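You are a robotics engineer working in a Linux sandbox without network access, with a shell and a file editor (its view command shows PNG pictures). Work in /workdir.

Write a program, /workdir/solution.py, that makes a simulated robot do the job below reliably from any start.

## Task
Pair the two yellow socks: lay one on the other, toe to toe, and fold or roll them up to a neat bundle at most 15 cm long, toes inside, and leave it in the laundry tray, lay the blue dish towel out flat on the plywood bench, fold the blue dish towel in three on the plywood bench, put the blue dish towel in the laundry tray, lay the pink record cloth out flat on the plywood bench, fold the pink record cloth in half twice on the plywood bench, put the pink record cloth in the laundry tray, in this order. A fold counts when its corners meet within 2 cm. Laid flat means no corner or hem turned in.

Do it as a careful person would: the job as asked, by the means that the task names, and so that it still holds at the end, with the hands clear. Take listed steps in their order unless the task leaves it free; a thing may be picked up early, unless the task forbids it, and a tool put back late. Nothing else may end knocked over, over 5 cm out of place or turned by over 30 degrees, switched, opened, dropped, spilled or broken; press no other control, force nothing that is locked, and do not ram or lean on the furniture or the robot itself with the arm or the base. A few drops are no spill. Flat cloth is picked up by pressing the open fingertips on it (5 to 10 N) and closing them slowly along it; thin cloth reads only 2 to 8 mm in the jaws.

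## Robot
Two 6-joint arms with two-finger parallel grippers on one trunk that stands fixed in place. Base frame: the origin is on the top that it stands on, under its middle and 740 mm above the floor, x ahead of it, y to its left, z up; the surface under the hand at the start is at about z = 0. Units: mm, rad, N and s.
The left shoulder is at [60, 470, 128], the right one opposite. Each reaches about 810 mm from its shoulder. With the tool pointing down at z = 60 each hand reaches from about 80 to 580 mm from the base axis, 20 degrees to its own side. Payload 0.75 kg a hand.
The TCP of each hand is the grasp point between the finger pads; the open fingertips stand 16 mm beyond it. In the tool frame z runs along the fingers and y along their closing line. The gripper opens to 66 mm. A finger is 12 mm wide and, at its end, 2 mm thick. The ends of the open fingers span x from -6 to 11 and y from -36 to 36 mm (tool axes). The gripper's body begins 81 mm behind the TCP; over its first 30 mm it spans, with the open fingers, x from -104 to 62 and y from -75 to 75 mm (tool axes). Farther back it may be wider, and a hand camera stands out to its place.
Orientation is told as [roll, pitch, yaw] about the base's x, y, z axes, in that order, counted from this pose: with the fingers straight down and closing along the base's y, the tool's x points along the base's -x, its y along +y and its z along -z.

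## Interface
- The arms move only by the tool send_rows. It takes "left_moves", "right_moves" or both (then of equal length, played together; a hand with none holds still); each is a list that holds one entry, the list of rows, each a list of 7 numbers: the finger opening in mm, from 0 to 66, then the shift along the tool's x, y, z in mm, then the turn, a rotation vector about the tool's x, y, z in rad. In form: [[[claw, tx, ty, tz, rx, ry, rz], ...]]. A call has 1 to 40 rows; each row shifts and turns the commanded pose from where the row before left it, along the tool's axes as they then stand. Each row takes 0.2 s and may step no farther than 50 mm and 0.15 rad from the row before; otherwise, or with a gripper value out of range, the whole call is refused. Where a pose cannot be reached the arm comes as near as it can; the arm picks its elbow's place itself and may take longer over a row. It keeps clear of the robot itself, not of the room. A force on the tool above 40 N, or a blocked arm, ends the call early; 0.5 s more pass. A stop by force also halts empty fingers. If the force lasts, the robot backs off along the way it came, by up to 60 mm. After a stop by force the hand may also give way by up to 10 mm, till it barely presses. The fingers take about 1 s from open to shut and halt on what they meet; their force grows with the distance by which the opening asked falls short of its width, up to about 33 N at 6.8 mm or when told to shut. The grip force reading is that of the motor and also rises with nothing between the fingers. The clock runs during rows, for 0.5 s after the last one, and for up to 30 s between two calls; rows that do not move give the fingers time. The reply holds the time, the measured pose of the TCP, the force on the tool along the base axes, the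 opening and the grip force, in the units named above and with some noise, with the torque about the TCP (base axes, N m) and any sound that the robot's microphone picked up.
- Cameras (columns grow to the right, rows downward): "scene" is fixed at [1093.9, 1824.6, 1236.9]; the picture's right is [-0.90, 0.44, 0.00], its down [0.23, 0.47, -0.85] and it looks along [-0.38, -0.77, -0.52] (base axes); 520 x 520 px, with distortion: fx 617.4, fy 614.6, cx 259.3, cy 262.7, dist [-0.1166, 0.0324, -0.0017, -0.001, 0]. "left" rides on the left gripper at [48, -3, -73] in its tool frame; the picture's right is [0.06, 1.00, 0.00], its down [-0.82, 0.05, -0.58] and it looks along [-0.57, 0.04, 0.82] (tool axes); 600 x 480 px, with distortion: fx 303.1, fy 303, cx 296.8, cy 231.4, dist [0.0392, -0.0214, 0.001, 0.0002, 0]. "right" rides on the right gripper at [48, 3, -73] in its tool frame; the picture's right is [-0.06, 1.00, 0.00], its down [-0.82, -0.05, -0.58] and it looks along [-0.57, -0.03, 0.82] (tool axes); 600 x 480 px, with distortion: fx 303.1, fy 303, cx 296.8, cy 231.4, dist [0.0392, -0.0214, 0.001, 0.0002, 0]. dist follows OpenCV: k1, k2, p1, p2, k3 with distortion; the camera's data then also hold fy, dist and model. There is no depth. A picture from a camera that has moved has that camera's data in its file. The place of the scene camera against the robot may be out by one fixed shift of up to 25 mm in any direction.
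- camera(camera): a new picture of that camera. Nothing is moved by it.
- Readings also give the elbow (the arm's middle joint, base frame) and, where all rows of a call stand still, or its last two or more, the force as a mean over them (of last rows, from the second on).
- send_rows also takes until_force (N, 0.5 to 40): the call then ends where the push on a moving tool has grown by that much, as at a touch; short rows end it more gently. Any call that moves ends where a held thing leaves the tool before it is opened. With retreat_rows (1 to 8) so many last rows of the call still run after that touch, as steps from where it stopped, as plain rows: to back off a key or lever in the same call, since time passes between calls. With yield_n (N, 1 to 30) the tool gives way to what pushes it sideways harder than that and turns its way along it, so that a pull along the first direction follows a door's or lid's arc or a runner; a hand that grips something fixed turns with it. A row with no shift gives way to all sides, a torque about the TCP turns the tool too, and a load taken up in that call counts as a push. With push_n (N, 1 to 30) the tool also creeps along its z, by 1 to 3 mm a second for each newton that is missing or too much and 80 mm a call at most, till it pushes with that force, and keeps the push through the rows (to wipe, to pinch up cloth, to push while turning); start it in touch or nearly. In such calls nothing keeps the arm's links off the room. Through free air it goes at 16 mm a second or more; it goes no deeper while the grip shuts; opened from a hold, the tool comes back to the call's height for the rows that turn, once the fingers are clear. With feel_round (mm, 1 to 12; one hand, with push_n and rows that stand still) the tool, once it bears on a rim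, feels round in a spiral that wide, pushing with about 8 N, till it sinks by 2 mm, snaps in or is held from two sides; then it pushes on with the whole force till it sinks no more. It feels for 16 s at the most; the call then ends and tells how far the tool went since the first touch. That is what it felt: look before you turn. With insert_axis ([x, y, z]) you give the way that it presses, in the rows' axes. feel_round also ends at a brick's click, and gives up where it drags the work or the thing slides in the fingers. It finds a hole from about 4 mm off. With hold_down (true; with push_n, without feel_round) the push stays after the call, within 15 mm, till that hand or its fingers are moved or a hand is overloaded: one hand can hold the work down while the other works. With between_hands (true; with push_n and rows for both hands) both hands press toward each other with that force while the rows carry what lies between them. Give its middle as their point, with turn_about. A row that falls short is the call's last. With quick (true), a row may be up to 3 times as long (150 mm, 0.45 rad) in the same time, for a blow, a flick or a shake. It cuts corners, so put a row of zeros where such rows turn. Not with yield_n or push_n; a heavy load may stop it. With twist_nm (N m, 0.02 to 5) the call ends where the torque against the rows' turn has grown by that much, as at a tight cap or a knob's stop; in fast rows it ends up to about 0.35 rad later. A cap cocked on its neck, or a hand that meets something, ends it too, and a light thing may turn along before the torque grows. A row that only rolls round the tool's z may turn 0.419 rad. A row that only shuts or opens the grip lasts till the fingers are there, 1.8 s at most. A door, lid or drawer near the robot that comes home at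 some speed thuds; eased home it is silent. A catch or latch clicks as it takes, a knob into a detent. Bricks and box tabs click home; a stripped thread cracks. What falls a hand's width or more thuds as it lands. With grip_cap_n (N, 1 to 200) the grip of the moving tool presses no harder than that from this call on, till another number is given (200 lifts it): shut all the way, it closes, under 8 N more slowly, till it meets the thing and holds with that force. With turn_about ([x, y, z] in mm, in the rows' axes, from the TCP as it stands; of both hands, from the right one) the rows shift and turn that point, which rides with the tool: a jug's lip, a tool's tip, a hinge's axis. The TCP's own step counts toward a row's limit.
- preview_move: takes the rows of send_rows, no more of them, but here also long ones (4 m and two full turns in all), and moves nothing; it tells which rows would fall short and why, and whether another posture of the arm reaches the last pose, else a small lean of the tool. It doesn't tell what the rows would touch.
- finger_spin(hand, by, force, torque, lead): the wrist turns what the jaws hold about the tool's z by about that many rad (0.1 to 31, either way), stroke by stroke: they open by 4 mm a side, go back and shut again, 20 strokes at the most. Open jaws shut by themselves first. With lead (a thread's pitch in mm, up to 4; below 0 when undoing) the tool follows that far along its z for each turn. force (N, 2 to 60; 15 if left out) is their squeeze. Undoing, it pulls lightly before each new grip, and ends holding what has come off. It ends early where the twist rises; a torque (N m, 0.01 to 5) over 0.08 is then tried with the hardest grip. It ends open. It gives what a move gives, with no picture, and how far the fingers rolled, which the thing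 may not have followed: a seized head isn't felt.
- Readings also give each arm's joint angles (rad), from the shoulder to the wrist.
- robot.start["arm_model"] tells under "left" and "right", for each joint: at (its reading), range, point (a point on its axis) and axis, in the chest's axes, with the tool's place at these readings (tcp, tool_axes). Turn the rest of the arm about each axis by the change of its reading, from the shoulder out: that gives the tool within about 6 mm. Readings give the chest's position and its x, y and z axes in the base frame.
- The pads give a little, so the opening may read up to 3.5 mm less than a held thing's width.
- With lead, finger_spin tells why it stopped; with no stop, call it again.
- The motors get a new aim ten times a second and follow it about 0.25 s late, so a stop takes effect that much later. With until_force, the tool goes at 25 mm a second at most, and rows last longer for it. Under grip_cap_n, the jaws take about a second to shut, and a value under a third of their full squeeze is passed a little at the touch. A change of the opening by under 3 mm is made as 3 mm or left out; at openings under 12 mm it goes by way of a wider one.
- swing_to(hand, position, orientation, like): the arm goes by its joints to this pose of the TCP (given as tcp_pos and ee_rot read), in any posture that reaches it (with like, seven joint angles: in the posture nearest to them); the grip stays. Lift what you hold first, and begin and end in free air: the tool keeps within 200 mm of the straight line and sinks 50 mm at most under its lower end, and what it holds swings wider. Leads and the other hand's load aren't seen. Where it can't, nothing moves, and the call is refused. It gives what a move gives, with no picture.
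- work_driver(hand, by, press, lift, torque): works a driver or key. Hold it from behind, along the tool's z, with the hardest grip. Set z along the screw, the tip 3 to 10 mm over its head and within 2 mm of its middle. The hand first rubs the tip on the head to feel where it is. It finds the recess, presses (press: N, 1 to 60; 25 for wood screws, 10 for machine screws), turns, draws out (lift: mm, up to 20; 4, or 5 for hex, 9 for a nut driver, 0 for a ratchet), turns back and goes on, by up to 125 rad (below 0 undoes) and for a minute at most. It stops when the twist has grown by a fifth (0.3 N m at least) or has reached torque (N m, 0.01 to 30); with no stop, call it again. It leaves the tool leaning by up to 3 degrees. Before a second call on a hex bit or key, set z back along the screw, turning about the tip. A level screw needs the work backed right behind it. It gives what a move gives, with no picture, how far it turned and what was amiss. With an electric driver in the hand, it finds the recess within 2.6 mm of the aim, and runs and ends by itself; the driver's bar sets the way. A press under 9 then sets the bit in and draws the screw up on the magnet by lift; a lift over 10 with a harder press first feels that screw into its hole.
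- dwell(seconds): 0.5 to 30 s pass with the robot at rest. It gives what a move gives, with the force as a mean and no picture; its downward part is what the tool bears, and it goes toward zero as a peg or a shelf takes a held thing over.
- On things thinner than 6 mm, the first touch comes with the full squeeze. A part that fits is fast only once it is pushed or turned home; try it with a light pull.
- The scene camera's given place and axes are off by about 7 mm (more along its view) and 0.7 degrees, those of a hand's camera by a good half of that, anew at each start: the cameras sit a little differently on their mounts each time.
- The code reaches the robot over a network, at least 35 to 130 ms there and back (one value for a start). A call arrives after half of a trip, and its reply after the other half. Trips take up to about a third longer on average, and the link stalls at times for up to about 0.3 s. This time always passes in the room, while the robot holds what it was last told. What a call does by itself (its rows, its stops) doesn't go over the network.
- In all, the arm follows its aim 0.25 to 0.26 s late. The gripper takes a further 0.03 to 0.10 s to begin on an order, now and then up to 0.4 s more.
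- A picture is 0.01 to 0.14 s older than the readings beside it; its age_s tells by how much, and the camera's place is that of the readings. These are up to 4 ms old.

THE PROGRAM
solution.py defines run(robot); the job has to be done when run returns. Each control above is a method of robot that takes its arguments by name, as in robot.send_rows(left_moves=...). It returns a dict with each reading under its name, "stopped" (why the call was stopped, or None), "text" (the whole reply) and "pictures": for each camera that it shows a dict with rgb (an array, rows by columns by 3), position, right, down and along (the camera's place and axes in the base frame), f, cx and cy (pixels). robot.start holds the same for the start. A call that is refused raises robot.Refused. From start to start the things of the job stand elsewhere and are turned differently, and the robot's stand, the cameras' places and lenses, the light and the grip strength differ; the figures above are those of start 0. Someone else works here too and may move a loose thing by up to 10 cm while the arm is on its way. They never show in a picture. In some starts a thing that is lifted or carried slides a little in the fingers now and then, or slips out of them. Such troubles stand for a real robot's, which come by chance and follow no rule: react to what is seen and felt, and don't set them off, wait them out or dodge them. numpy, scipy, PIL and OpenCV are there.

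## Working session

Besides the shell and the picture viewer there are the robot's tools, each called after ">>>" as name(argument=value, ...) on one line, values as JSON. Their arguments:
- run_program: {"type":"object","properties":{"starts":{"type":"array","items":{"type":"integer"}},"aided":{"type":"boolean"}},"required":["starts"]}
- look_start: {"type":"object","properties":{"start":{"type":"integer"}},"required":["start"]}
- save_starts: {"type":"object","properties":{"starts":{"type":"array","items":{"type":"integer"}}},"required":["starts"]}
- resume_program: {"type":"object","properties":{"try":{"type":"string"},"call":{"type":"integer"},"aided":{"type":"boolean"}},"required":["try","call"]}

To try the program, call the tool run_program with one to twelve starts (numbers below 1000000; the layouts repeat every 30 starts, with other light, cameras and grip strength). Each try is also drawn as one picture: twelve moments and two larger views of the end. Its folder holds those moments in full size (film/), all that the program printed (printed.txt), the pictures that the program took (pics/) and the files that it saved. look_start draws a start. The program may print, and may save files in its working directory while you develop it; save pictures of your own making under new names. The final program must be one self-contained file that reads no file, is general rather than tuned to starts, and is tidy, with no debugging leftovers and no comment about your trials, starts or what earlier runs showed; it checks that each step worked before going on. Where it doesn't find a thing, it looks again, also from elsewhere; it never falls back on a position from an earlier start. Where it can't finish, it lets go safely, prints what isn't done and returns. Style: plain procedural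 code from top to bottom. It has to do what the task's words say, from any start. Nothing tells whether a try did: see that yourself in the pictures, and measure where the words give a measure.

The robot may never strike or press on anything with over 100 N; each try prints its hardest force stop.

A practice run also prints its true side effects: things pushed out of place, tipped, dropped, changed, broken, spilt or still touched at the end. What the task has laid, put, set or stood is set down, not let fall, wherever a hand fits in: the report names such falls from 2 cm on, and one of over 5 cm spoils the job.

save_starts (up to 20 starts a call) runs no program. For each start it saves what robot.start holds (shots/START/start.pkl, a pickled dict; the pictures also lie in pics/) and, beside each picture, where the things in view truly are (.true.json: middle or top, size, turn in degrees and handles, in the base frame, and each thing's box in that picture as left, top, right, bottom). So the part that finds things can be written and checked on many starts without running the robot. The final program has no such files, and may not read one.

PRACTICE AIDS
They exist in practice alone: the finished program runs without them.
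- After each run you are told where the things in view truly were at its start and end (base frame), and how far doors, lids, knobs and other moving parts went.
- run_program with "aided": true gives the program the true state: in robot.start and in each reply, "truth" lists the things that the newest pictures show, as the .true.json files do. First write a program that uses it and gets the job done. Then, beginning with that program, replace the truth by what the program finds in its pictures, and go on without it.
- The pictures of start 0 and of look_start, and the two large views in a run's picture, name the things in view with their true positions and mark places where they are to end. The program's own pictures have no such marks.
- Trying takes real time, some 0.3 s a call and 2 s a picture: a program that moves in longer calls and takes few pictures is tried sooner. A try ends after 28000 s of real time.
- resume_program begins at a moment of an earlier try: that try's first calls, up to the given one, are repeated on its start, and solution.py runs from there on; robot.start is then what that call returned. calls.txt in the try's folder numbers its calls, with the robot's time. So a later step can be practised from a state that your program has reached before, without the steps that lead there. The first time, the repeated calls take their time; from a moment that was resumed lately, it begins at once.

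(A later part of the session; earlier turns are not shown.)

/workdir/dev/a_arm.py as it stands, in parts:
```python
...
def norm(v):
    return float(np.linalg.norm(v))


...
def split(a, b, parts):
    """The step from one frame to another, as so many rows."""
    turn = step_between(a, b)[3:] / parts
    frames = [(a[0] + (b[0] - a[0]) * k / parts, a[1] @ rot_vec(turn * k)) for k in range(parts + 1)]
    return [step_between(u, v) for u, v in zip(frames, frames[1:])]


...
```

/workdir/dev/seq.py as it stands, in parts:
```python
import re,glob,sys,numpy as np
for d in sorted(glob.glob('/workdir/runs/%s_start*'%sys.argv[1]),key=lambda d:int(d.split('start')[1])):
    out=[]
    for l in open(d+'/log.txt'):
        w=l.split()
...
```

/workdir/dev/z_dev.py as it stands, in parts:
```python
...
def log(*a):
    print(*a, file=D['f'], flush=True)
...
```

>>> run_program(starts=[101,110,113,114,93,98,106,117,96,104,100,109], aided=true)

```text
start 101: the program ran to its end; ended at 437 s after 332 calls; force stops 0; side effects: none; picture: runs/027_start101/film.png
truly, at the start (base frame, mm): wash tray top [451.0, 423.0, 4.0], turned 92.0 degrees; yellow sock middle [265.0, 73.0, 3.0], its own corners (two of the hem, then the upper outer ends) [[343.0, 241.0, 6.0], [184.0, 96.0, 2.0], [241.0, -121.0, 3.0], [312.0, -97.0, 6.0]], the middle of its top edge [281.0, 98.0, 2.0], 100% lying open; yellow sock middle [164.0, 257.0, 14.0], its own corners (two of the hem, then the upper outer ends) [[121.0, 291.0, 8.0], [212.0, 225.0, 1.0], [234.0, 270.0, 2.0], [214.0, 210.0, 13.0]], the middle of its top edge [131.0, 252.0, 22.0], 38% lying open; blue dish towel middle [528.0, -303.0, 24.0], its own corners [[500.0, -447.0, 1.0], [460.0, -336.0,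 1.0], [468.0, -180.0, 1.0], [494.0, -315.0, 45.0]], 21% lying open; plywood bench top [260.0, 50.0, 0.0], turned 90.0 degrees; pink record cloth middle [216.0, -293.0, 16.0], its own corners [[269.0, -380.0, 1.0], [242.0, -315.0, 1.0], [228.0, -174.0, 1.0], [219.0, -305.0, 47.0]], 30% lying open; laundry tray middle [451.0, 423.0, 18.0], turned 92.0 degrees; teal mailer left front ear middle [331.0, -353.0, -168.0], turned to -0.0 degrees (shut 90.0, open 0.0); teal mailer left inner wall middle [250.0, -428.0, -168.0], turned to 0.0 degrees (shut 90.0, open 0.0); teal mailer left outer wall middle [250.0, -363.0, -168.0], turned to -0.0 degrees (shut 90.0, open 0.0); teal mailer front wall middle [332.0, -250.0, -168.0], turned to 0.0 degrees (shut 90.0, open 0.0)
truly, at the end (base frame, mm): wash tray top [450.0, 424.0, 4.0], turned 91.0 degrees; yellow sock middle [543.0, 524.0, 41.0], its own corners (two of the hem, then the upper outer ends) [[493.0, 539.0, 27.0], [574.0, 547.0, 28.0], [552.0, 545.0, 23.0], [594.0, 561.0, 33.0]], the middle of its top edge [530.0, 496.0, 29.0], 29% lying open; blue dish towel middle [357.0, 413.0, 9.0], its own corners [[303.0, 566.0, 5.0], [301.0, 307.0, 44.0], [382.0, 266.0, 14.0], [444.0, 518.0, 12.0]], 36% lying open; plywood bench top [260.0, 50.0, 0.0], turned 90.0 degrees; pink record cloth middle [522.0, 419.0, 18.0], its own corners [[545.0, 372.0, 6.0], [514.0, 383.0, 5.0], [504.0, 360.0, 5.0], [612.0, 380.0, 5.0]], 25% lying open; laundry tray middle [450.0, 424.0, 18.0], turned 91.0 degrees; teal mailer left inner wall middle [250.0, -428.0, -168.0], turned to 0.0 degrees (shut 90.0, open 0.0)
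truly, parts that move: teal mailer left front ear turns from 90 (shut) to 0 (open) degrees: -0 at the start, -0 to -0 on the way, -0 at the end; teal mailer left inner wall turns from 90 (shut) to 0 (open) degrees: 0 at the start, 0 to 0 on the way, 0 at the end; teal mailer left outer wall turns from 90 (shut) to 0 (open) degrees: -0 at the start, -0 to -0 on the way, -0 at the end; teal mailer front wall turns from 90 (shut) to 0 (open) degrees: 0 at the start, 0 to 0 on the way, 0 at the end; teal mailer right front ear turns from 90 (shut) to 0 (open) degrees: -0 at the start, -0 to -0 on the way, -0 at the end; teal mailer right outer wall turns from 90 (shut) to 0 (open) degrees: -0 at the start, -0 to -0 on the way, -0 at the end; teal mailer right inner wall turns from 90 (shut) to 0 (open) degrees: 0 at the start, 0 to 0 on the way, 0 at the end; teal mailer back wall turns from 90 (shut) to 0 (open) degrees: -0 at the start, -0 to -0 on the way, -0 at the end

start 110: the program ran to its end; ended at 546 s after 414 calls; force stops 0; side effects: none; picture: runs/027_start110/film.png
truly, at the start (base frame, mm): wash tray top [406.0, 445.0, 4.0], turned 87.0 degrees; yellow sock middle [526.0, 30.0, 3.0], its own corners (two of the hem, then the upper outer ends) [[627.0, -125.0, 6.0], [449.0, -4.0, 2.0], [475.0, 218.0, 3.0], [549.0, 205.0, 6.0]], the middle of its top edge [546.0, 8.0, 2.0], 100% lying open; yellow sock middle [189.0, 231.0, 14.0], its own corners (two of the hem, then the upper outer ends) [[134.0, 237.0, 8.0], [246.0, 229.0, 1.0], [242.0, 278.0, 2.0], [256.0, 217.0, 13.0]], the middle of its top edge [164.0, 209.0, 22.0], 38% lying open; blue dish towel middle [578.0, -303.0, 24.0], its own corners [[550.0, -447.0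, 1.0], [510.0, -336.0, 1.0], [518.0, -180.0, 1.0], [544.0, -315.0, 45.0]], 21% lying open; plywood bench top [310.0, 50.0, 0.0], turned 90.0 degrees; pink record cloth middle [326.0, -263.0, 16.0], its own corners [[373.0, -349.0, 1.0], [348.0, -286.0, 1.0], [366.0, -145.0, 1.0], [339.0, -278.0, 33.0]], 29% lying open; laundry tray middle [406.0, 445.0, 18.0], turned 87.0 degrees
truly, at the end (base frame, mm): yellow sock middle [485.0, 541.0, 19.0], its own corners (two of the hem, then the upper outer ends) [[564.0, 511.0, 12.0], [455.0, 524.0, 16.0], [439.0, 546.0, 5.0], [491.0, 536.0, 6.0]], the middle of its top edge [512.0, 550.0, 20.0], 37% lying open; yellow sock middle [502.0, 527.0, 46.0], its own corners (two of the hem, then the upper outer ends) [[475.0, 526.0, 32.0], [521.0, 555.0, 31.0], [472.0, 560.0, 39.0], [531.0, 575.0, 31.0]], the middle of its top edge [502.0, 508.0, 35.0], 28% lying open; blue dish towel middle [586.0, -304.0, 19.0], its own corners [[550.0, -448.0, 1.0], [510.0, -336.0, 1.0], [521.0, -182.0, 1.0], [562.0, -313.0, 50.0]], 23% lying open; plywood bench top [310.0, 50.0, 0.0], turned 90.0 degrees; pink record cloth middle [383.0, -5.0, 3.0], its own corners [[315.0, 130.0, 1.0], [309.0, 109.0, 2.0], [362.0, -152.0, 1.0], [345.0, -112.0, 1.0]], 51% lying open; laundry tray middle [406.0, 445.0, 18.0], turned 87.0 degrees; ball bearing middle [386.0, 378.0, -301.0], turned 90.0 degrees
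crashed, see log

start 113: the program ran to its end; ended at 546 s after 376 calls; force stops 0; side effects: none; picture: runs/027_start113/film.png
truly, at the start (base frame, mm): wash tray top [449.0, 439.0, 4.0], turned 98.0 degrees; yellow sock middle [575.0, 41.0, 3.0], its own corners (two of the hem, then the upper outer ends) [[501.0, -129.0, 7.0], [657.0, 21.0, 2.0], [594.0, 235.0, 3.0], [523.0, 209.0, 6.0]], the middle of its top edge [559.0, 16.0, 2.0], 100% lying open; yellow sock middle [183.0, 191.0, 14.0], its own corners (two of the hem, then the upper outer ends) [[129.0, 206.0, 8.0], [238.0, 180.0, 1.0], [243.0, 229.0, 2.0], [247.0, 166.0, 13.0]], the middle of its top edge [154.0, 173.0, 22.0], 38% lying open; blue dish towel middle [582.0, -306.0, 23.0], its own corners [[550.0, -433.0, 2.0], [505.0, -336.0, 12.0], [489.0, -195.0, 1.0], [660.0, -260.0, 1.0]], 21% lying open; plywood bench top [310.0, 50.0, 0.0], turned 90.0 degrees; pink record cloth middle [388.0, -286.0, 17.0], its own corners [[437.0, -369.0, 1.0], [398.0, -297.0, 1.0], [430.0, -176.0, 1.0], [417.0, -322.0, 28.0]], 27% lying open; laundry tray middle [449.0, 439.0, 18.0], turned 98.0 degrees; teal mailer left inner wall middle [300.0, -428.0, -168.0], turned to 0.0 degrees (shut 90.0, open 0.0)
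truly, at the end (base frame, mm): wash tray top [449.0, 439.0, 4.0], turned 98.0 degrees; yellow sock middle [528.0, 529.0, 36.0], its own corners (two of the hem, then the upper outer ends) [[507.0, 520.0, 30.0], [551.0, 563.0, 7.0], [502.0, 568.0, 36.0], [555.0, 581.0, 6.0]], the middle of its top edge [518.0, 510.0, 21.0], 30% lying open; blue dish towel middle [434.0, -152.0, 8.0], its own corners [[489.0, -313.0, 10.0], [537.0, -276.0, 31.0], [338.0, -44.0, 1.0], [335.0, -81.0, 1.0]], 43% lying open; plywood bench top [310.0, 50.0, 0.0], turned 90.0 degrees; pink record cloth middle [527.0, 448.0, 26.0], its own corners [[535.0, 468.0, 5.0], [551.0, 429.0, 5.0], [565.0, 407.0, 8.0], [519.0, 471.0, 5.0]], 20% lying open; laundry tray middle [449.0, 439.0, 18.0], turned 98.0 degrees; teal mailer left inner wall middle [300.0, -428.0, -168.0], turned to 0.0 degrees (shut 90.0, open 0.0); small green button middle [365.0, -340.0, -297.0], turned 90.0 degrees; stick parts board middle [300.0, -340.0, -308.0], turned 90.0 degrees
truly, parts that move: teal mailer left inner wall turns from 90 (shut) to 0 (open) degrees: 0 at the start, 0 to 0 on the way, 0 at the end
crashed, see log

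start 114: the program ran to its end; ended at 456 s after 341 calls; force stops 1, the hardest at 40 N; side effects: none; picture: runs/027_start114/film.png
truly, at the start (base frame, mm): wash tray top [467.0, 403.0, 4.0], turned 89.0 degrees; yellow sock middle [315.0, 38.0, 3.0], its own corners (two of the hem, then the upper outer ends) [[400.0, -127.0, 6.0], [235.0, 12.0, 2.0], [283.0, 230.0, 2.0], [356.0, 209.0, 6.0]], the middle of its top edge [333.0, 14.0, 2.0], 100% lying open; yellow sock middle [200.0, 207.0, 14.0], its own corners (two of the hem, then the upper outer ends) [[145.0, 205.0, 8.0], [257.0, 213.0, 1.0], [246.0, 262.0, 2.0], [269.0, 202.0, 13.0]], the middle of its top edge [178.0, 182.0, 22.0], 38% lying open; blue dish towel middle [578.0, -303.0, 24.0], its own corners [[550.0, -447.0, 1.0], [510.0, -336.0, 1.0], [518.0, -180.0, 1.0], [544.0, -315.0, 45.0]], 21% lying open; plywood bench top [310.0, 50.0, 0.0], turned 90.0 degrees; pink record cloth middle [371.0, -254.0, 15.0], its own corners [[425.0, -347.0, 1.0], [395.0, -277.0, 1.0], [401.0, -131.0, 1.0], [366.0, -218.0, 15.0]], 31% lying open; laundry tray middle [467.0, 403.0, 18.0], turned 89.0 degrees
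truly, at the end (base frame, mm): wash tray top [467.0, 409.0, 4.0], turned 89.0 degrees; yellow sock middle [549.0, 503.0, 17.0], its own corners (two of the hem, then the upper outer ends) [[614.0, 481.0, 5.0], [526.0, 509.0, 31.0], [492.0, 488.0, 6.0], [535.0, 518.0, 6.0]], the middle of its top edge [571.0, 516.0, 13.0], 33% lying open; yellow sock middle [556.0, 487.0, 40.0], its own corners (two of the hem, then the upper outer ends) [[525.0, 497.0, 35.0], [571.0, 529.0, 34.0], [521.0, 533.0, 46.0], [582.0, 540.0, 40.0]], the middle of its top edge [563.0, 463.0, 19.0], 34% lying open; blue dish towel middle [385.0, 399.0, 8.0], its own corners [[306.0, 269.0, 9.0], [333.0, 537.0, 5.0], [458.0, 528.0, 5.0], [442.0, 255.0, 5.0]], 34% lying open; plywood bench top [310.0, 50.0, 0.0], turned 90.0 degrees; pink record cloth middle [549.0, 329.0, 8.0], its own corners [[504.0, 260.0, 5.0], [482.0, 262.0, 5.0], [468.0, 291.0, 5.0], [490.0, 275.0, 5.0]], 30% lying open; laundry tray middle [467.0, 409.0, 18.0], turned 89.0 degrees

start 93: the program ran to its end; ended at 545 s after 388 calls; force stops 0; side effects: none; picture: runs/027_start93/film.png
truly, at the start (base frame, mm): wash tray top [482.0, 432.0, 4.0], turned 89.0 degrees; yellow sock middle [574.0, 20.0, 3.0], its own corners (two of the hem, then the upper outer ends) [[475.0, 176.0, 6.0], [652.0, 54.0, 2.0], [625.0, -168.0, 3.0], [550.0, -154.0, 6.0]], the middle of its top edge [554.0, 43.0, 2.0], 100% lying open; yellow sock middle [196.0, 193.0, 14.0], its own corners (two of the hem, then the upper outer ends) [[148.0, 222.0, 7.0], [247.0, 167.0, 1.0], [264.0, 214.0, 2.0], [251.0, 152.0, 13.0]], the middle of its top edge [164.0, 183.0, 22.0], 38% lying open; blue dish towel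 middle [578.0, -303.0, 24.0], its own corners [[550.0, -447.0, 1.0], [510.0, -336.0, 1.0], [518.0, -180.0, 1.0], [544.0, -315.0, 45.0]], 21% lying open; plywood bench top [310.0, 50.0, 0.0], turned 90.0 degrees; pink record cloth middle [342.0, -282.0, 15.0], its own corners [[399.0, -364.0, 1.0], [377.0, -295.0, 1.0], [386.0, -165.0, 1.0], [351.0, -285.0, 37.0]], 32% lying open; laundry tray middle [482.0, 432.0, 18.0], turned 89.0 degrees
truly, at the end (base frame, mm): wash tray top [482.0, 432.0, 4.0], turned 89.0 degrees; yellow sock middle [553.0, 524.0, 18.0], its own corners (two of the hem, then the upper outer ends) [[530.0, 504.0, 10.0], [571.0, 541.0, 11.0], [584.0, 547.0, 5.0], [517.0, 523.0, 5.0]], the middle of its top edge [536.0, 540.0, 53.0], 39% lying open; yellow sock middle [569.0, 515.0, 37.0], its own corners (two of the hem, then the upper outer ends) [[518.0, 495.0, 19.0], [606.0, 544.0, 15.0], [568.0, 561.0, 40.0], [619.0, 552.0, 16.0]], the middle of its top edge [559.0, 506.0, 25.0], 30% lying open; blue dish towel middle [376.0, -6.0, 1.0], its own corners [[569.0, 137.0, 1.0], [584.0, -127.0, 1.0], [183.0, -151.0, 11.0], [168.0, 122.0, 12.0]], 98% lying open; plywood bench top [310.0, 50.0, 0.0], turned 90.0 degrees; pink record cloth middle [530.0, 426.0, 30.0], its own corners [[590.0, 412.0, 6.0], [481.0, 444.0, 5.0], [486.0, 359.0, 7.0], [613.0, 416.0, 6.0]], 19% lying open; laundry tray middle [482.0, 432.0, 18.0], turned 89.0 degrees
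crashed, see log

start 98: the program ran to its end; ended at 489 s after 363 calls; force stops 0; side effects: none; picture: runs/027_start98/film.png
truly, at the start (base frame, mm): wash tray top [498.0, 444.0, 4.0], turned 82.0 degrees; yellow sock middle [575.0, 54.0, 3.0], its own corners (two of the hem, then the upper outer ends) [[493.0, -112.0, 6.0], [656.0, 29.0, 2.0], [605.0, 247.0, 3.0], [533.0, 225.0, 6.0]], the middle of its top edge [558.0, 29.0, 2.0], 100% lying open; yellow sock middle [221.0, 157.0, 14.0], its own corners (two of the hem, then the upper outer ends) [[169.0, 176.0, 7.0], [277.0, 142.0, 1.0], [284.0, 192.0, 2.0], [284.0, 128.0, 13.0]], the middle of its top edge [192.0, 141.0, 22.0], 39% lying open; blue dish towel middle [583.0, -303.0, 19.0], its own corners [[546.0, -450.0, 1.0], [510.0, -330.0, 1.0], [512.0, -191.0, 1.0], [546.0, -299.0, 18.0]], 23% lying open; plywood bench top [310.0, 50.0, 0.0], turned 90.0 degrees; pink record cloth middle [355.0, -306.0, 18.0], its own corners [[434.0, -377.0, 1.0], [378.0, -320.0, 1.0], [396.0, -221.0, 1.0], [389.0, -297.0, 25.0]], 26% lying open; laundry tray middle [498.0, 444.0, 18.0], turned 82.0 degrees
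truly, at the end (base frame, mm): wash tray top [502.0, 451.0, 4.0], turned 82.0 degrees; yellow sock middle [566.0, 520.0, 19.0], its own corners (two of the hem, then the upper outer ends) [[537.0, 455.0, 9.0], [624.0, 552.0, 5.0], [552.0, 545.0, 6.0], [520.0, 532.0, 6.0]], the middle of its top edge [577.0, 490.0, 40.0], 33% lying open; yellow sock middle [603.0, 519.0, 40.0], its own corners (two of the hem, then the upper outer ends) [[542.0, 493.0, 36.0], [629.0, 549.0, 11.0], [590.0, 559.0, 30.0], [638.0, 562.0, 12.0]], the middle of its top edge [596.0, 514.0, 38.0], 30% lying open; blue dish towel middle [429.0, 456.0, 8.0], its own corners [[489.0, 312.0, 6.0], [484.0, 585.0, 5.0], [372.0, 598.0, 5.0], [353.0, 323.0, 10.0]], 34% lying open; plywood bench top [310.0, 50.0, 0.0], turned 90.0 degrees; pink record cloth middle [581.0, 412.0, 19.0], its own corners [[577.0, 389.0, 13.0], [553.0, 381.0, 5.0], [527.0, 346.0, 5.0], [663.0, 399.0, 5.0]], 25% lying open; laundry tray middle [502.0, 451.0, 18.0], turned 82.0 degrees

start 106: the program ran to its end; ended at 513 s after 362 calls; force stops 0; side effects: none; picture: runs/027_start106/film.png
truly, at the start (base frame, mm): wash tray top [498.0, 415.0, 4.0], turned 84.0 degrees; yellow sock middle [364.0, 32.0, 3.0], its own corners (two of the hem, then the upper outer ends) [[268.0, -127.0, 6.0], [443.0, 0.0, 2.0], [410.0, 221.0, 3.0], [336.0, 206.0, 6.0]], the middle of its top edge [345.0, 9.0, 2.0], 100% lying open; yellow sock middle [199.0, 202.0, 14.0], its own corners (two of the hem, then the upper outer ends) [[144.0, 209.0, 8.0], [256.0, 199.0, 1.0], [253.0, 249.0, 2.0], [266.0, 187.0, 13.0]], the middle of its top edge [173.0, 180.0, 22.0], 38% lying open; blue dish towel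 middle [578.0, -303.0, 24.0], its own corners [[550.0, -447.0, 1.0], [510.0, -336.0, 1.0], [518.0, -180.0, 1.0], [544.0, -315.0, 45.0]], 21% lying open; plywood bench top [310.0, 50.0, 0.0], turned 90.0 degrees; pink record cloth middle [296.0, -242.0, 15.0], its own corners [[339.0, -341.0, 1.0], [327.0, -261.0, 1.0], [354.0, -147.0, 1.0], [307.0, -230.0, 23.0]], 33% lying open; laundry tray middle [498.0, 415.0, 18.0], turned 84.0 degrees
truly, at the end (base frame, mm): wash tray top [501.0, 418.0, 4.0], turned 84.0 degrees; yellow sock middle [577.0, 495.0, 16.0], its own corners (two of the hem, then the upper outer ends) [[600.0, 433.0, 7.0], [636.0, 512.0, 17.0], [552.0, 485.0, 5.0], [535.0, 444.0, 7.0]], the middle of its top edge [568.0, 482.0, 19.0], 38% lying open; yellow sock middle [601.0, 485.0, 36.0], its own corners (two of the hem, then the upper outer ends) [[581.0, 457.0, 21.0], [641.0, 494.0, 27.0], [588.0, 529.0, 25.0], [642.0, 509.0, 17.0]], the middle of its top edge [584.0, 463.0, 35.0], 32% lying open; blue dish towel middle [427.0, 407.0, 8.0], its own corners [[481.0, 540.0, 6.0], [489.0, 266.0, 5.0], [351.0, 274.0, 40.0], [390.0, 507.0, 5.0]], 37% lying open; plywood bench top [310.0, 50.0, 0.0], turned 90.0 degrees; pink record cloth middle [570.0, 334.0, 8.0], its own corners [[489.0, 302.0, 5.0], [521.0, 258.0, 18.0], [527.0, 258.0, 14.0], [510.0, 284.0, 8.0]], 29% lying open; laundry tray middle [501.0, 418.0, 18.0], turned 84.0 degrees

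start 117: the program ran to its end; ended at 464 s after 343 calls; force stops 0; side effects: none; picture: runs/027_start117/film.png
truly, at the start (base frame, mm): wash tray top [448.0, 449.0, 4.0], turned 95.0 degrees; yellow sock middle [575.0, 59.0, 3.0], its own corners (two of the hem, then the upper outer ends) [[497.0, -109.0, 6.0], [657.0, 37.0, 2.0], [599.0, 253.0, 3.0], [527.0, 229.0, 6.0]], the middle of its top edge [559.0, 34.0, 2.0], 100% lying open; yellow sock middle [168.0, 214.0, 14.0], its own corners (two of the hem, then the upper outer ends) [[116.0, 233.0, 7.0], [224.0, 199.0, 1.0], [231.0, 248.0, 2.0], [231.0, 185.0, 13.0]], the middle of its top edge [139.0, 198.0, 22.0], 39% lying open; blue dish towel middle [578.0, -306.0, 26.0], its own corners [[551.0, -448.0, 1.0], [502.0, -323.0, 8.0], [533.0, -172.0, 1.0], [632.0, -308.0, 29.0]], 19% lying open; plywood bench top [310.0, 50.0, 0.0], turned 90.0 degrees; pink record cloth middle [342.0, -310.0, 13.0], its own corners [[441.0, -368.0, 1.0], [381.0, -304.0, 1.0], [336.0, -202.0, 1.0], [289.0, -309.0, 16.0]], 37% lying open; laundry tray middle [448.0, 449.0, 18.0], turned 95.0 degrees
truly, at the end (base frame, mm): wash tray top [450.0, 454.0, 4.0], turned 95.0 degrees; yellow sock middle [501.0, 552.0, 18.0], its own corners (two of the hem, then the upper outer ends) [[484.0, 490.0, 7.0], [564.0, 583.0, 5.0], [490.0, 566.0, 6.0], [450.0, 534.0, 6.0]], the middle of its top edge [509.0, 517.0, 32.0], 36% lying open; yellow sock middle [530.0, 540.0, 42.0], its own corners (two of the hem, then the upper outer ends) [[498.0, 517.0, 35.0], [559.0, 568.0, 14.0], [513.0, 569.0, 38.0], [568.0, 579.0, 13.0]], the middle of its top edge [524.0, 533.0, 37.0], 29% lying open; blue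 dish towel middle [383.0, 381.0, 21.0], its own corners [[453.0, 320.0, 19.0], [438.0, 239.0, 1.0], [337.0, 280.0, 50.0], [290.0, 536.0, 20.0]], 34% lying open; plywood bench top [310.0, 50.0, 0.0], turned 90.0 degrees; pink record cloth middle [518.0, 439.0, 22.0], its own corners [[476.0, 395.0, 5.0], [562.0, 408.0, 5.0], [548.0, 425.0, 5.0], [504.0, 434.0, 5.0]], 18% lying open; laundry tray middle [450.0, 454.0, 18.0], turned 95.0 degrees

start 96: the program ran to its end; ended at 546 s after 399 calls; force stops 0; side effects: wash cloth is still touched; picture: runs/027_start96/film.png
truly, at the start (base frame, mm): wash tray top [464.0, 410.0, 4.0], turned 85.0 degrees; yellow sock middle [526.0, 46.0, 3.0], its own corners (two of the hem, then the upper outer ends) [[635.0, 196.0, 6.0], [452.0, 85.0, 2.0], [464.0, -139.0, 3.0], [539.0, -130.0, 6.0]], the middle of its top edge [548.0, 67.0, 2.0], 100% lying open; yellow sock middle [158.0, 211.0, 14.0], its own corners (two of the hem, then the upper outer ends) [[106.0, 230.0, 7.0], [214.0, 196.0, 1.0], [221.0, 246.0, 2.0], [221.0, 182.0, 13.0]], the middle of its top edge [129.0, 195.0, 22.0], 38% lying open; blue dish towel middle [578.0, -303.0, 24.0], its own corners [[550.0, -447.0, 1.0], [510.0, -336.0, 1.0], [518.0, -180.0, 1.0], [544.0, -315.0, 45.0]], 21% lying open; plywood bench top [310.0, 50.0, 0.0], turned 90.0 degrees; pink record cloth middle [339.0, -301.0, 15.0], its own corners [[437.0, -355.0, 1.0], [380.0, -302.0, 1.0], [311.0, -188.0, 1.0], [304.0, -273.0, 19.0]], 33% lying open; laundry tray middle [464.0, 410.0, 18.0], turned 85.0 degrees; teal mailer left inner wall middle [300.0, -428.0, -168.0], turned to 0.0 degrees (shut 90.0, open 0.0); teal mailer left outer wall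 middle [300.0, -363.0, -168.0], turned to -0.0 degrees (shut 90.0, open 0.0); teal mailer left back ear middle [219.0, -353.0, -168.0], turned to 0.0 degrees (shut 90.0, open 0.0); teal mailer front wall middle [382.0, -250.0, -168.0], turned to 0.0 degrees (shut 90.0, open 0.0); teal mailer middle [300.0, -250.0, -168.0], turned 90.0 degrees
truly, at the end (base frame, mm): yellow sock middle [573.0, 489.0, 15.0], its own corners (two of the hem, then the upper outer ends) [[593.0, 500.0, 6.0], [516.0, 517.0, 6.0], [575.0, 465.0, 6.0], [614.0, 416.0, 10.0]], the middle of its top edge [601.0, 550.0, 16.0], 38% lying open; yellow sock middle [557.0, 502.0, 38.0], its own corners (two of the hem, then the upper outer ends) [[526.0, 469.0, 9.0], [594.0, 520.0, 24.0], [541.0, 516.0, 21.0], [599.0, 541.0, 22.0]], the middle of its top edge [563.0, 482.0, 33.0], 30% lying open; blue dish towel middle [386.0, 408.0, 7.0], its own corners [[457.0, 537.0, 5.0], [441.0, 262.0, 5.0], [306.0, 280.0, 6.0], [330.0, 550.0, 7.0]], 34% lying open; plywood bench top [310.0, 50.0, 0.0], turned 90.0 degrees; pink record cloth middle [391.0, 17.0, 3.0], its own corners [[507.0, 134.0, 18.0], [264.0, 140.0, 1.0], [265.0, -120.0, 1.0], [507.0, -93.0, 13.0]], 93% lying open; laundry tray middle [466.0, 415.0, 18.0], turned 85.0 degrees; crank gear middle [373.0, 120.0, -292.0], turned 90.0 degrees; double gear middle [373.0, 240.0, -297.0], turned 90.0 degrees; big purple button middle [365.0, -25.0, -297.0], turned 90.0 degrees; crank arm middle [300.0, 135.0, -301.0], turned 90.0 degrees; gear board middle [305.0, 180.0, -311.0], turned 90.0 degrees; spindle gear middle [300.0, 245.0, -288.0], turned 90.0 degrees; big orange button middle [300.0, -25.0, -297.0], turned 90.0 degrees; big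 yellow button middle [365.0, -90.0, -297.0], turned 90.0 degrees; big teal button middle [300.0, -90.0, -297.0], turned 90.0 degrees; teal mailer front wall middle [382.0, -250.0, -168.0], turned to 0.0 degrees (shut 90.0, open 0.0)
truly, parts that move: teal mailer left inner wall turns from 90 (shut) to 0 (open) degrees: 0 at the start, 0 to 0 on the way, 0 at the end; teal mailer left outer wall turns from 90 (shut) to 0 (open) degrees: -0 at the start, -0 to -0 on the way, -0 at the end; teal mailer left back ear turns from 90 (shut) to 0 (open) degrees: 0 at the start, 0 to 0 on the way, 0 at the end; teal mailer front wall turns from 90 (shut) to 0 (open) degrees: 0 at the start, 0 to 0 on the way, 0 at the end; teal mailer back wall turns from 90 (shut) to 0 (open) degrees: -0 at the start, -0 to -0 on the way, -0 at the end; teal mailer lid turns from 90 (shut) to 0 (open) degrees: -0 at the start, -0 to -0 on the way, -0 at the end; teal mailer right lid wing turns from 90 (shut) to 0 (open) degrees: 0 at the start, 0 to 0 on the way, 0 at the end; teal mailer left lid wing turns from 90 (shut) to 0 (open) degrees: 0 at the start, 0 to 0 on the way, 0 at the end
crashed, see log

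start 104: the program ran to its end; ended at 546 s after 423 calls; force stops 1, the hardest at 40 N; side effects: wash dish is still touched; picture: runs/027_start104/film.png
truly, at the start (base frame, mm): wash tray top [458.0, 423.0, 4.0], turned 85.0 degrees; yellow sock middle [315.0, 43.0, 3.0], its own corners (two of the hem, then the upper outer ends) [[398.0, 209.0, 6.0], [234.0, 68.0, 2.0], [285.0, -150.0, 3.0], [358.0, -128.0, 6.0]], the middle of its top edge [332.0, 68.0, 2.0], 100% lying open; yellow sock middle [174.0, 229.0, 14.0], its own corners (two of the hem, then the upper outer ends) [[120.0, 243.0, 8.0], [230.0, 218.0, 1.0], [233.0, 268.0, 2.0], [238.0, 205.0, 13.0]], the middle of its top edge [145.0, 211.0, 22.0], 38% lying open; blue dish towel middle [578.0, -303.0, 24.0], its own corners [[550.0, -447.0, 1.0], [510.0, -336.0, 1.0], [518.0, -180.0, 1.0], [544.0, -315.0, 45.0]], 21% lying open; plywood bench top [310.0, 50.0, 0.0], turned 90.0 degrees; pink record cloth middle [284.0, -319.0, 14.0], its own corners [[351.0, -399.0, 1.0], [307.0, -339.0, 1.0], [303.0, -169.0, 1.0], [323.0, -340.0, 29.0]], 33% lying open; laundry tray middle [458.0, 423.0, 18.0], turned 85.0 degrees
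truly, at the end (base frame, mm): wash tray top [458.0, 423.0, 4.0], turned 85.0 degrees; yellow sock middle [556.0, 497.0, 16.0], its own corners (two of the hem, then the upper outer ends) [[503.0, 509.0, 5.0], [543.0, 488.0, 20.0], [563.0, 442.0, 10.0], [575.0, 502.0, 6.0]], the middle of its top edge [571.0, 521.0, 5.0], 40% lying open; yellow sock middle [553.0, 483.0, 43.0], its own corners (two of the hem, then the upper outer ends) [[542.0, 470.0, 20.0], [583.0, 517.0, 24.0], [535.0, 523.0, 32.0], [594.0, 528.0, 33.0]], the middle of its top edge [551.0, 456.0, 46.0], 30% lying open; blue dish towel middle [327.0, -15.0, 6.0], its own corners [[487.0, -141.0, 35.0], [531.0, 71.0, 11.0], [184.0, 141.0, 12.0], [176.0, -81.0, 21.0]], 76% lying open; plywood bench top [310.0, 50.0, 0.0], turned 90.0 degrees; pink record cloth middle [295.0, -430.0, 20.0], its own corners [[317.0, -480.0, 1.0], [325.0, -426.0, 1.0], [313.0, -359.0, 1.0], [343.0, -420.0, 55.0]], 20% lying open
crashed, see log

start 100: the program ran to its end; ended at 548 s after 401 calls; force stops 0; side effects: none; picture: runs/027_start100/film.png
truly, at the start (base frame, mm): wash tray top [456.0, 435.0, 4.0], turned 86.0 degrees; yellow sock middle [525.0, 50.0, 3.0], its own corners (two of the hem, then the upper outer ends) [[597.0, -121.0, 6.0], [443.0, 30.0, 2.0], [507.0, 245.0, 3.0], [578.0, 218.0, 6.0]], the middle of its top edge [540.0, 25.0, 2.0], 100% lying open; yellow sock middle [237.0, 147.0, 14.0], its own corners (two of the hem, then the upper outer ends) [[184.0, 162.0, 8.0], [293.0, 135.0, 1.0], [298.0, 185.0, 2.0], [301.0, 122.0, 13.0]], the middle of its top edge [209.0, 130.0, 22.0], 38% lying open; blue dish towel middle [583.0, -313.0, 23.0], its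 own corners [[538.0, -447.0, 11.0], [513.0, -333.0, 1.0], [519.0, -211.0, 1.0], [560.0, -325.0, 29.0]], 22% lying open; plywood bench top [310.0, 50.0, 0.0], turned 90.0 degrees; pink record cloth middle [363.0, -304.0, 16.0], its own corners [[433.0, -381.0, 1.0], [389.0, -321.0, 1.0], [408.0, -197.0, 1.0], [407.0, -308.0, 18.0]], 29% lying open; laundry tray middle [456.0, 435.0, 18.0], turned 86.0 degrees; teal mailer left inner wall middle [300.0, -428.0, -168.0], turned to 0.0 degrees (shut 90.0, open 0.0)
truly, at the end (base frame, mm): wash tray top [458.0, 438.0, 4.0], turned 86.0 degrees; yellow sock middle [554.0, 522.0, 16.0], its own corners (two of the hem, then the upper outer ends) [[618.0, 483.0, 9.0], [519.0, 506.0, 11.0], [509.0, 501.0, 6.0], [562.0, 515.0, 5.0]], the middle of its top edge [576.0, 527.0, 24.0], 37% lying open; yellow sock middle [546.0, 510.0, 42.0], its own corners (two of the hem, then the upper outer ends) [[521.0, 489.0, 12.0], [578.0, 540.0, 34.0], [537.0, 537.0, 27.0], [586.0, 562.0, 38.0]], the middle of its top edge [548.0, 501.0, 29.0], 31% lying open; blue dish towel middle [361.0, 425.0, 9.0], its own corners [[277.0, 309.0, 6.0], [322.0, 572.0, 5.0], [437.0, 543.0, 5.0], [416.0, 284.0, 27.0]], 34% lying open; plywood bench top [310.0, 50.0, 0.0], turned 90.0 degrees; pink record cloth middle [359.0, -71.0, 9.0], its own corners [[243.0, 26.0, 1.0], [404.0, -76.0, 1.0], [454.0, -196.0, 1.0], [375.0, -12.0, 1.0]], 46% lying open; laundry tray middle [458.0, 438.0, 18.0], turned 86.0 degrees; teal mailer left inner wall middle [300.0, -428.0, -168.0], turned to 0.0 degrees (shut 90.0, open 0.0); small green button middle [365.0, -340.0, -297.0], turned 90.0 degrees; stick parts board middle [300.0, -340.0, -308.0], turned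 90.0 degrees
truly, parts that move: teal mailer left inner wall turns from 90 (shut) to 0 (open) degrees: 0 at the start, 0 to 0 on the way, 0 at the end
crashed, see log

start 109: the program ran to its end; ended at 547 s after 401 calls; force stops 0; side effects: none; picture: runs/027_start109/film.png
truly, at the start (base frame, mm): wash tray top [462.0, 408.0, 4.0], turned 95.0 degrees; yellow sock middle [527.0, 29.0, 3.0], its own corners (two of the hem, then the upper outer ends) [[638.0, -120.0, 6.0], [452.0, -11.0, 2.0], [463.0, 213.0, 3.0], [538.0, 204.0, 6.0]], the middle of its top edge [548.0, 8.0, 2.0], 100% lying open; yellow sock middle [206.0, 152.0, 14.0], its own corners (two of the hem, then the upper outer ends) [[162.0, 185.0, 7.0], [254.0, 121.0, 1.0], [276.0, 167.0, 2.0], [257.0, 106.0, 13.0]], the middle of its top edge [173.0, 145.0, 22.0], 38% lying open; blue dish towel middle [578.0, -303.0, 24.0], its own corners [[550.0, -447.0, 1.0], [510.0, -336.0, 1.0], [518.0, -180.0, 1.0], [544.0, -315.0, 45.0]], 21% lying open; plywood bench top [310.0, 50.0, 0.0], turned 90.0 degrees; pink record cloth middle [307.0, -266.0, 15.0], its own corners [[351.0, -353.0, 1.0], [331.0, -291.0, 1.0], [347.0, -161.0, 1.0], [329.0, -275.0, 33.0]], 29% lying open; laundry tray middle [462.0, 408.0, 18.0], turned 95.0 degrees
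truly, at the end (base frame, mm): wash tray top [463.0, 420.0, 4.0], turned 94.0 degrees; yellow sock middle [540.0, 503.0, 18.0], its own corners (two of the hem, then the upper outer ends) [[613.0, 517.0, 5.0], [519.0, 474.0, 31.0], [500.0, 463.0, 7.0], [533.0, 518.0, 8.0]], the middle of its top edge [569.0, 525.0, 22.0], 31% lying open; yellow sock middle [559.0, 519.0, 41.0], its own corners (two of the hem, then the upper outer ends) [[511.0, 499.0, 46.0], [596.0, 536.0, 23.0], [562.0, 543.0, 22.0], [605.0, 558.0, 16.0]], the middle of its top edge [550.0, 493.0, 48.0], 28% lying open; blue dish towel middle [372.0, 401.0, 9.0], its own corners [[334.0, 546.0, 29.0], [301.0, 284.0, 31.0], [423.0, 260.0, 26.0], [385.0, 465.0, 5.0]], 34% lying open; plywood bench top [310.0, 50.0, 0.0], turned 90.0 degrees; pink record cloth middle [384.0, 14.0, 9.0], its own corners [[382.0, 132.0, 1.0], [346.0, 134.0, 2.0], [297.0, -113.0, 1.0], [392.0, -30.0, 39.0]], 47% lying open; laundry tray middle [463.0, 420.0, 18.0], turned 94.0 degrees; teal mailer left inner wall middle [300.0, -428.0, -168.0], turned to 0.0 degrees (shut 90.0, open 0.0)
truly, parts that move: teal mailer left inner wall turns from 90 (shut) to 0 (open) degrees: 0 at the start, 0 to 0 on the way, 0 at the end
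crashed, see log
```

```bash
cd /workdir/dev; cat > fl.py <<'E'
"""fold results: fl.py RUN [pink|blue]"""
import re,glob,sys,numpy as np,ast
want=sys.argv[2] if len(sys.argv)>2 else None
for d in sorted(glob.glob('/workdir/runs/%s_start*'%sys.argv[1]),key=lambda d:int(d.split('start')[1])):
    if len(sys.argv)>3 and d.split('start')[1] not in sys.argv[3].split(','): continue
    L=[l for l in open(d+'/log.txt') if l.startswith('RES')]; print('==',d.split('_')[-1]); prev=None; tr=''; col=None
    for i,l in enumerate(L):
        w=l.split()
        if w[1]=='try': tr=' '.join(w[2:])
        if w[1]=='flatten':
            col='blue' if '"blue"' in l else col
        if w[1] in ('fold','size','laid','hang','scooped','in','bundle','shut','undone','ridge'):
            m=re.search(r'view (\d+) t (\S+) (\[\[.*?\]\]) open (\S+) top (\S+)',l)
            if not m: print('  ',l[:100]); continue
            c=np.array(ast.literal_eval(m.group(3))); p=re.findall(r'F=(\S+) -> (\S+)',' '.join(L[i-1:i]))
            sp=max(np.linalg.norm((a-b)[:2]) for a in c for b in c)
            if w[1]=='fold' and float(m.group(4))>0.7: col='blue' if sp>420 else 'pink'
            if w[1] in('bundle',): col='sock'
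            if want and col!=want: continue
            head=l[4:].split(' view')[0]; head=re.sub(r'array|\.0|\s+(?=\s)','',head); show=str(c.tolist()).replace(' ','')
            if w[1]=='fold': head='fold '+re.sub(r"[^-0-9 ]","",head.split('here')[1]); prev=c; p=[]
            if w[1]=='size': head=head.split(' sides')[0]; p=[]
            if w[1]=='ridge': continue
            if w[1] in('shut','undone'):
                show='d'+str((c-prev)[:,:2].tolist()).replace(' ','')
                head=w[1]+(' ['+tr+'] '+' '.join(f'{a}>{c_} {b}' for a,b,c_ in re.findall(r"F=(\S+) (\S+) F2=([-\d.]+)",l)) if w[1]=='shut' else ''); p=[]
            print('  ',head[:80],' '.join('/'.join(x) for x in p),'v'+m.group(1),show,'top',m.group(5)[:-2],('spread %.0f'%sp if sp<100 else ''))
E
python3 fl.py 027 pink
```

```text
== start93
   fold   0 0  -2 -2  v32 [[184,-121,1],[185,138,18],[443,147,8],[444,-116,5]] top 18 
   shut [20 44 14 0 0] 14.2>11.9 4.3/4.2 15.0>12.3 2.0/23.1  v32 d[[23,-7],[18,-6],[-29,3],[-25,1]] top 27 
   shut [26 44 18 0 0.03] 21.3>17.6 0.0/23.8 18.3>16.8 1.6/30.0  v32 d[[33,-3],[42,-4],[-36,-4],[-40,-4]] top 32 
   undone  v32 d[[13,-3],[19,-2],[-40,-2],[-29,-3]] top 30 
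   shut [30 44 18 0 -0.03] 19.5>16.9 2.0/30.3 21.2>19.3 7.4/7.0  v32 d[[35,-2],[41,-3],[-64,3],[-37,2]] top 33 
   hang  v32 [[223,-133,74],[183,112,71],[205,127,59],[235,-132,67]] top 188 
   laid  v32 [[327,-143,1],[321,115,18],[317,126,1],[328,-141,1]] top 18 
   size [132.12 273.4 ] fill 0.98  v34 [[322,-141,1],[314,114,18],[310,123,1],[322,-140,1]] top 18 
   fold    2 -2  v35 [[322,-141,1],[314,114,18],[310,123,1],[322,-140,1]] top 18 
   shut [20 52 12 0 0] 14.2>10.8 7.0/23.6  v35 d[[12,6],[28,-10],[28,-5],[9,-3]] top 27 
   hang  v35 [[386,-102,7],[416,-63,9],[481,-56,1],[380,-128,1]] top 154 
   size [139.79 216.97] fill 0.74  v37 [[388,-31,6],[427,21,1],[486,-69,1],[428,-69,4]] top 40 
== start96
== start98
   fold   0 0  0 0  v27 [[420,150,1],[166,147,4],[166,-112,1],[420,-110,8]] top 8 
   shut [20 44 14 0 0] 15.6>12.1 6.7/4.6 14.5>11.3 6.1/3.4  v27 d[[-12,3],[17,2],[15,-4],[-16,-2]] top 18 
   hang  v27 [[221,130,45],[205,124,49],[202,-136,54],[217,-127,49]] top 177 
   laid  v27 [[306,132,6],[301,126,8],[304,-136,1],[305,-133,1]] top 16 
   size [134.66 269.73] fill 0.96  v29 [[301,130,6],[296,125,8],[299,-133,1],[300,-131,1]] top 16 
   fold    2 -2  v30 [[301,130,6],[296,125,8],[299,-133,1],[300,-131,1]] top 16 
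   shut [50 66 27 1 0] 31.4>24.7 0.0/2.4  v30 d[[9,-10],[8,-10],[0,-5],[0,-6]] top 16 
   undone  v30 d[[3,-1],[2,-1],[2,-4],[1,-5]] top 15 
   shut [65 66 20 1 0.02] 24.8>20.0 10.2/22.7  v30 d[[5,-10],[4,-9],[-19,71],[-2,33]] top 29 
   hang  v30 [[372,-28,9],[316,-84,48],[302,-81,50],[361,-126,1]] top 180 spread 99
   size [141.48 219.9 ] fill 0.71  v32 [[359,29,1],[308,30,1],[269,18,1],[417,-80,1]] top 37 
== start100
== start101
   fold   -2 0  2 0  v22 [[455,149,4],[200,156,4],[192,-105,1],[439,-108,14]] top 14 
   shut [20 44 14 0 0] 17.4>12.4 2.1/33.2 17.2>13.3 0.0/26.0  v22 d[[-18,14],[18,-1],[20,-4],[17,16]] top 17 
   undone  v22 d[[-5,3],[-6,-4],[3,-4],[4,4]] top 14 
   shut [26 44 18 0 0.03] 22.9>18.7 1.8/29.6 18.1>17.8 0.0/23.9  v22 d[[-19,13],[15,-4],[19,-6],[14,14]] top 17 
   undone  v22 d[[-11,5],[-6,-4],[2,-5],[3,6]] top 14 
   shut [30 44 18 0 -0.03] 18.3>17.4 2.3/22.9 19.9>16.5 1.8/32.9  v22 d[[-34,11],[18,-2],[20,-5],[-14,11]] top 20 
   hang  v22 [[265,133,70],[239,133,60],[228,-123,49],[237,-113,51]] top 174 
   laid  v22 [[339,144,6],[323,134,1],[318,-128,1],[319,-117,1]] top 17 
   size [132.91 272.68] fill 0.97  v24 [[332,140,6],[317,130,1],[315,-127,1],[318,-117,1]] top 15 
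   fold    0 -2  v25 [[332,140,6],[317,130,1],[315,-127,1],[318,-117,1]] top 15 
   shut [65 66 20 1 0.02] 20.1>20.2 9.4/33.1  v25 d[[2,-8],[2,-8],[8,37],[5,29]] top 32 
   hang  v25 [[387,-62,2],[344,-80,48],[355,-88,35],[383,-142,1]] top 178 spread 80
   size [114.52 204. ] fill 0.79  v27 [[388,-16,1],[357,4,3],[354,-4,1],[429,-64,1]] top 48 spread 99
== start104
== start106
   fold   4 0   0 -2  v21 [[194,-118,2],[443,-105,12],[439,150,4],[187,141,1]] top 16 
   shut [20 44 14 0 0] 16.9>14.4 1.9/32.8 16.8>13.2 5.2/4.9  v21 d[[16,-5],[-15,-2],[-17,5],[19,0]] top 22 
   hang  v21 [[220,-138,52],[242,-129,49],[230,129,39],[220,124,50]] top 171 
   laid  v21 [[317,-137,2],[312,-130,1],[310,132,8],[305,127,4]] top 13 
   size [1319 2676] fill 0.97  v23 [[316,-136,2],[310,-129,1],[303,129,9],[298,123,4]] top 12 
   fold    4 -2  v24 [[316,-136,2],[310,-129,1],[303,129,9],[298,123,4]] top 12 
   shut [65 66 20 1 0.02] 25.5>21.5 2.8/14.6  v24 d[[-21,76],[2,37],[-7,-10],[-5,-12]] top 46 
   hang  v24 [[291,-100,63],[321,-92,29],[316,-86,34],[318,-76,49]] top 173 spread 36
   size [142.84 153.41] fill 0.84  v26 [[282,12,1],[310,-21,1],[314,-18,1],[296,23,2]] top 30 spread 46
   scooped 15.6/2.1/33.2 v29 [[263,10,1],[294,-38,1],[298,-35,1],[284,6,2]] top 38 spread 57
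   size [149.87 156.97] fill 0.82  v32 [[489,292,5],[520,256,18],[526,255,14],[508,282,8]] top 29 spread 52
== start109
== start110
   fold   0 0  -2 -2  v58 [[245,181,1],[507,145,1],[474,-111,4],[246,-63,1]] top 13 
   shut [20 44 14 0 0] 14.4>13.1 2.0/33.0 15.5>11.2 9.4/30.6  v58 d[[22,7],[-18,-2],[-38,-2],[13,4]] top 26 
   hang  v58 [[227,135,51],[225,117,37],[238,-142,44],[227,-113,67]] top 168 
   laid  v58 [[315,130,1],[309,109,2],[362,-152,1],[345,-112,1]] top 19 
== start113
   fold   0 0   0 -2  v26 [[451,166,2],[456,-90,20],[202,-108,6],[192,148,4]] top 20 
   shut [20 44 14 1 0] 15.1>10.3 2.1/26.9 16.2>12.5 6.6/6.2  v26 d[[-5,3],[-8,3],[29,-2],[32,4]] top 20 
   hang  v26 [[238,132,44],[249,-117,44],[218,-134,47],[223,126,53]] top 173 
   laid  v26 [[303,134,1],[319,-116,1],[305,-132,7],[307,127,4]] top 9 
   size [1336 269.7 ] fill 0.98  v28 [[301,133,1],[316,-114,1],[301,-129,7],[305,126,4]] top 9 
   fold   0 0  v29 [[301,133,1],[316,-114,1],[301,-129,7],[305,126,4]] top 9 
   shut [65 60 20 0 0] 20.3>15.4 4.2/7.1  v29 d[[-1,-23],[3,5],[-1,22],[0,-23]] top 25 
   hang  v29 [[355,-7,1],[359,-101,1],[309,-116,22],[324,-71,18]] top 148 
   size [155.41 1768] fill 0.77  v31 [[353,17,1],[378,-43,1],[284,-1,6],[320,-13,1]] top 48 
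== start114
   fold   0 0   0 -2  v22 [[453,132,1],[426,-120,17],[186,-128,1],[195,134,1]] top 17 
   shut [20 44 14 1 0] 14.9>13.3 6.2/6.8 14.3>11.1 4.6/3.5  v22 d[[-8,1],[-4,-1],[25,-3],[29,-1]] top 23 
   hang  v22 [[246,125,39],[242,-126,45],[191,-138,46],[236,119,49]] top 167 
   laid  v22 [[308,132,3],[299,-129,1],[300,-135,1],[307,127,2]] top 9 
   size [130.84 275.43] fill 0.98  v24 [[304,130,4],[296,-127,1],[297,-133,1],[303,124,3]] top 10 
   fold   0 0  v25 [[304,130,4],[296,-127,1],[297,-133,1],[303,124,3]] top 10 
   shut [35 60 20 0 0] 21.4>18.4 3.5/14.0  v25 d[[20,-21],[11,-2],[15,-1],[19,-21]] top 26 
   hang  v25 [[358,-96,1],[355,-88,1],[340,-94,8],[355,-76,12]] top 158 spread 23
   size [145.95 149.86] fill 0.88  v27 [[356,-30,1],[353,-18,1],[317,-23,14],[327,-6,6]] top 23 spread 40
   scooped 22.4/2.1/33.2 v30 [[336,-47,1],[334,-25,1],[300,-32,14],[312,-18,3]] top 37 spread 39
   size [144. 152.] fill 0.90  v33 [[503,256,5],[481,258,5],[467,287,5],[489,271,5]] top 26 spread 48
== start117
   fold   0 0  -2 -2  v18 [[200,151,10],[196,-107,12],[448,-110,6],[452,148,3]] top 12 
   shut [20 44 14 0 0] 18.9>15.9 2.0/33.2 18.3>15.8 5.6/5.9  v18 d[[15,3],[16,0],[-24,-7],[-15,-3]] top 20 
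   hang  v18 [[193,128,47],[198,-132,57],[215,-135,53],[233,119,35]] top 174 
   laid  v18 [[305,131,9],[308,-129,13],[311,-134,1],[299,127,1]] top 14 
   size [133.12 273.72] fill 0.98  v20 [[301,130,9],[304,-128,13],[306,-132,1],[295,125,1]] top 13 
   fold   4 2  v21 [[301,130,9],[304,-128,13],[306,-132,1],[295,125,1]] top 13 
   shut [35 52 12 1 0] 14.7>12.4 2.5/6.8  v21 d[[0,2],[18,16],[21,2],[-2,3]] top 27 
   undone  v21 d[[-6,1],[8,9],[9,-1],[-7,2]] top 13 
   shut [65 60 20 0 0] 24.6>21.9 10.1/30.5  v21 d[[0,-27],[13,25],[10,14],[0,-25]] top 21 
   hang  v21 [[312,-82,9],[327,-126,25],[325,-102,1],[330,-41,1]] top 146 spread 85
   size [131.13 188.56] fill 0.82  v23 [[300,-9,1],[308,3,16],[340,-58,11],[335,-24,1]] top 35 spread 69
```

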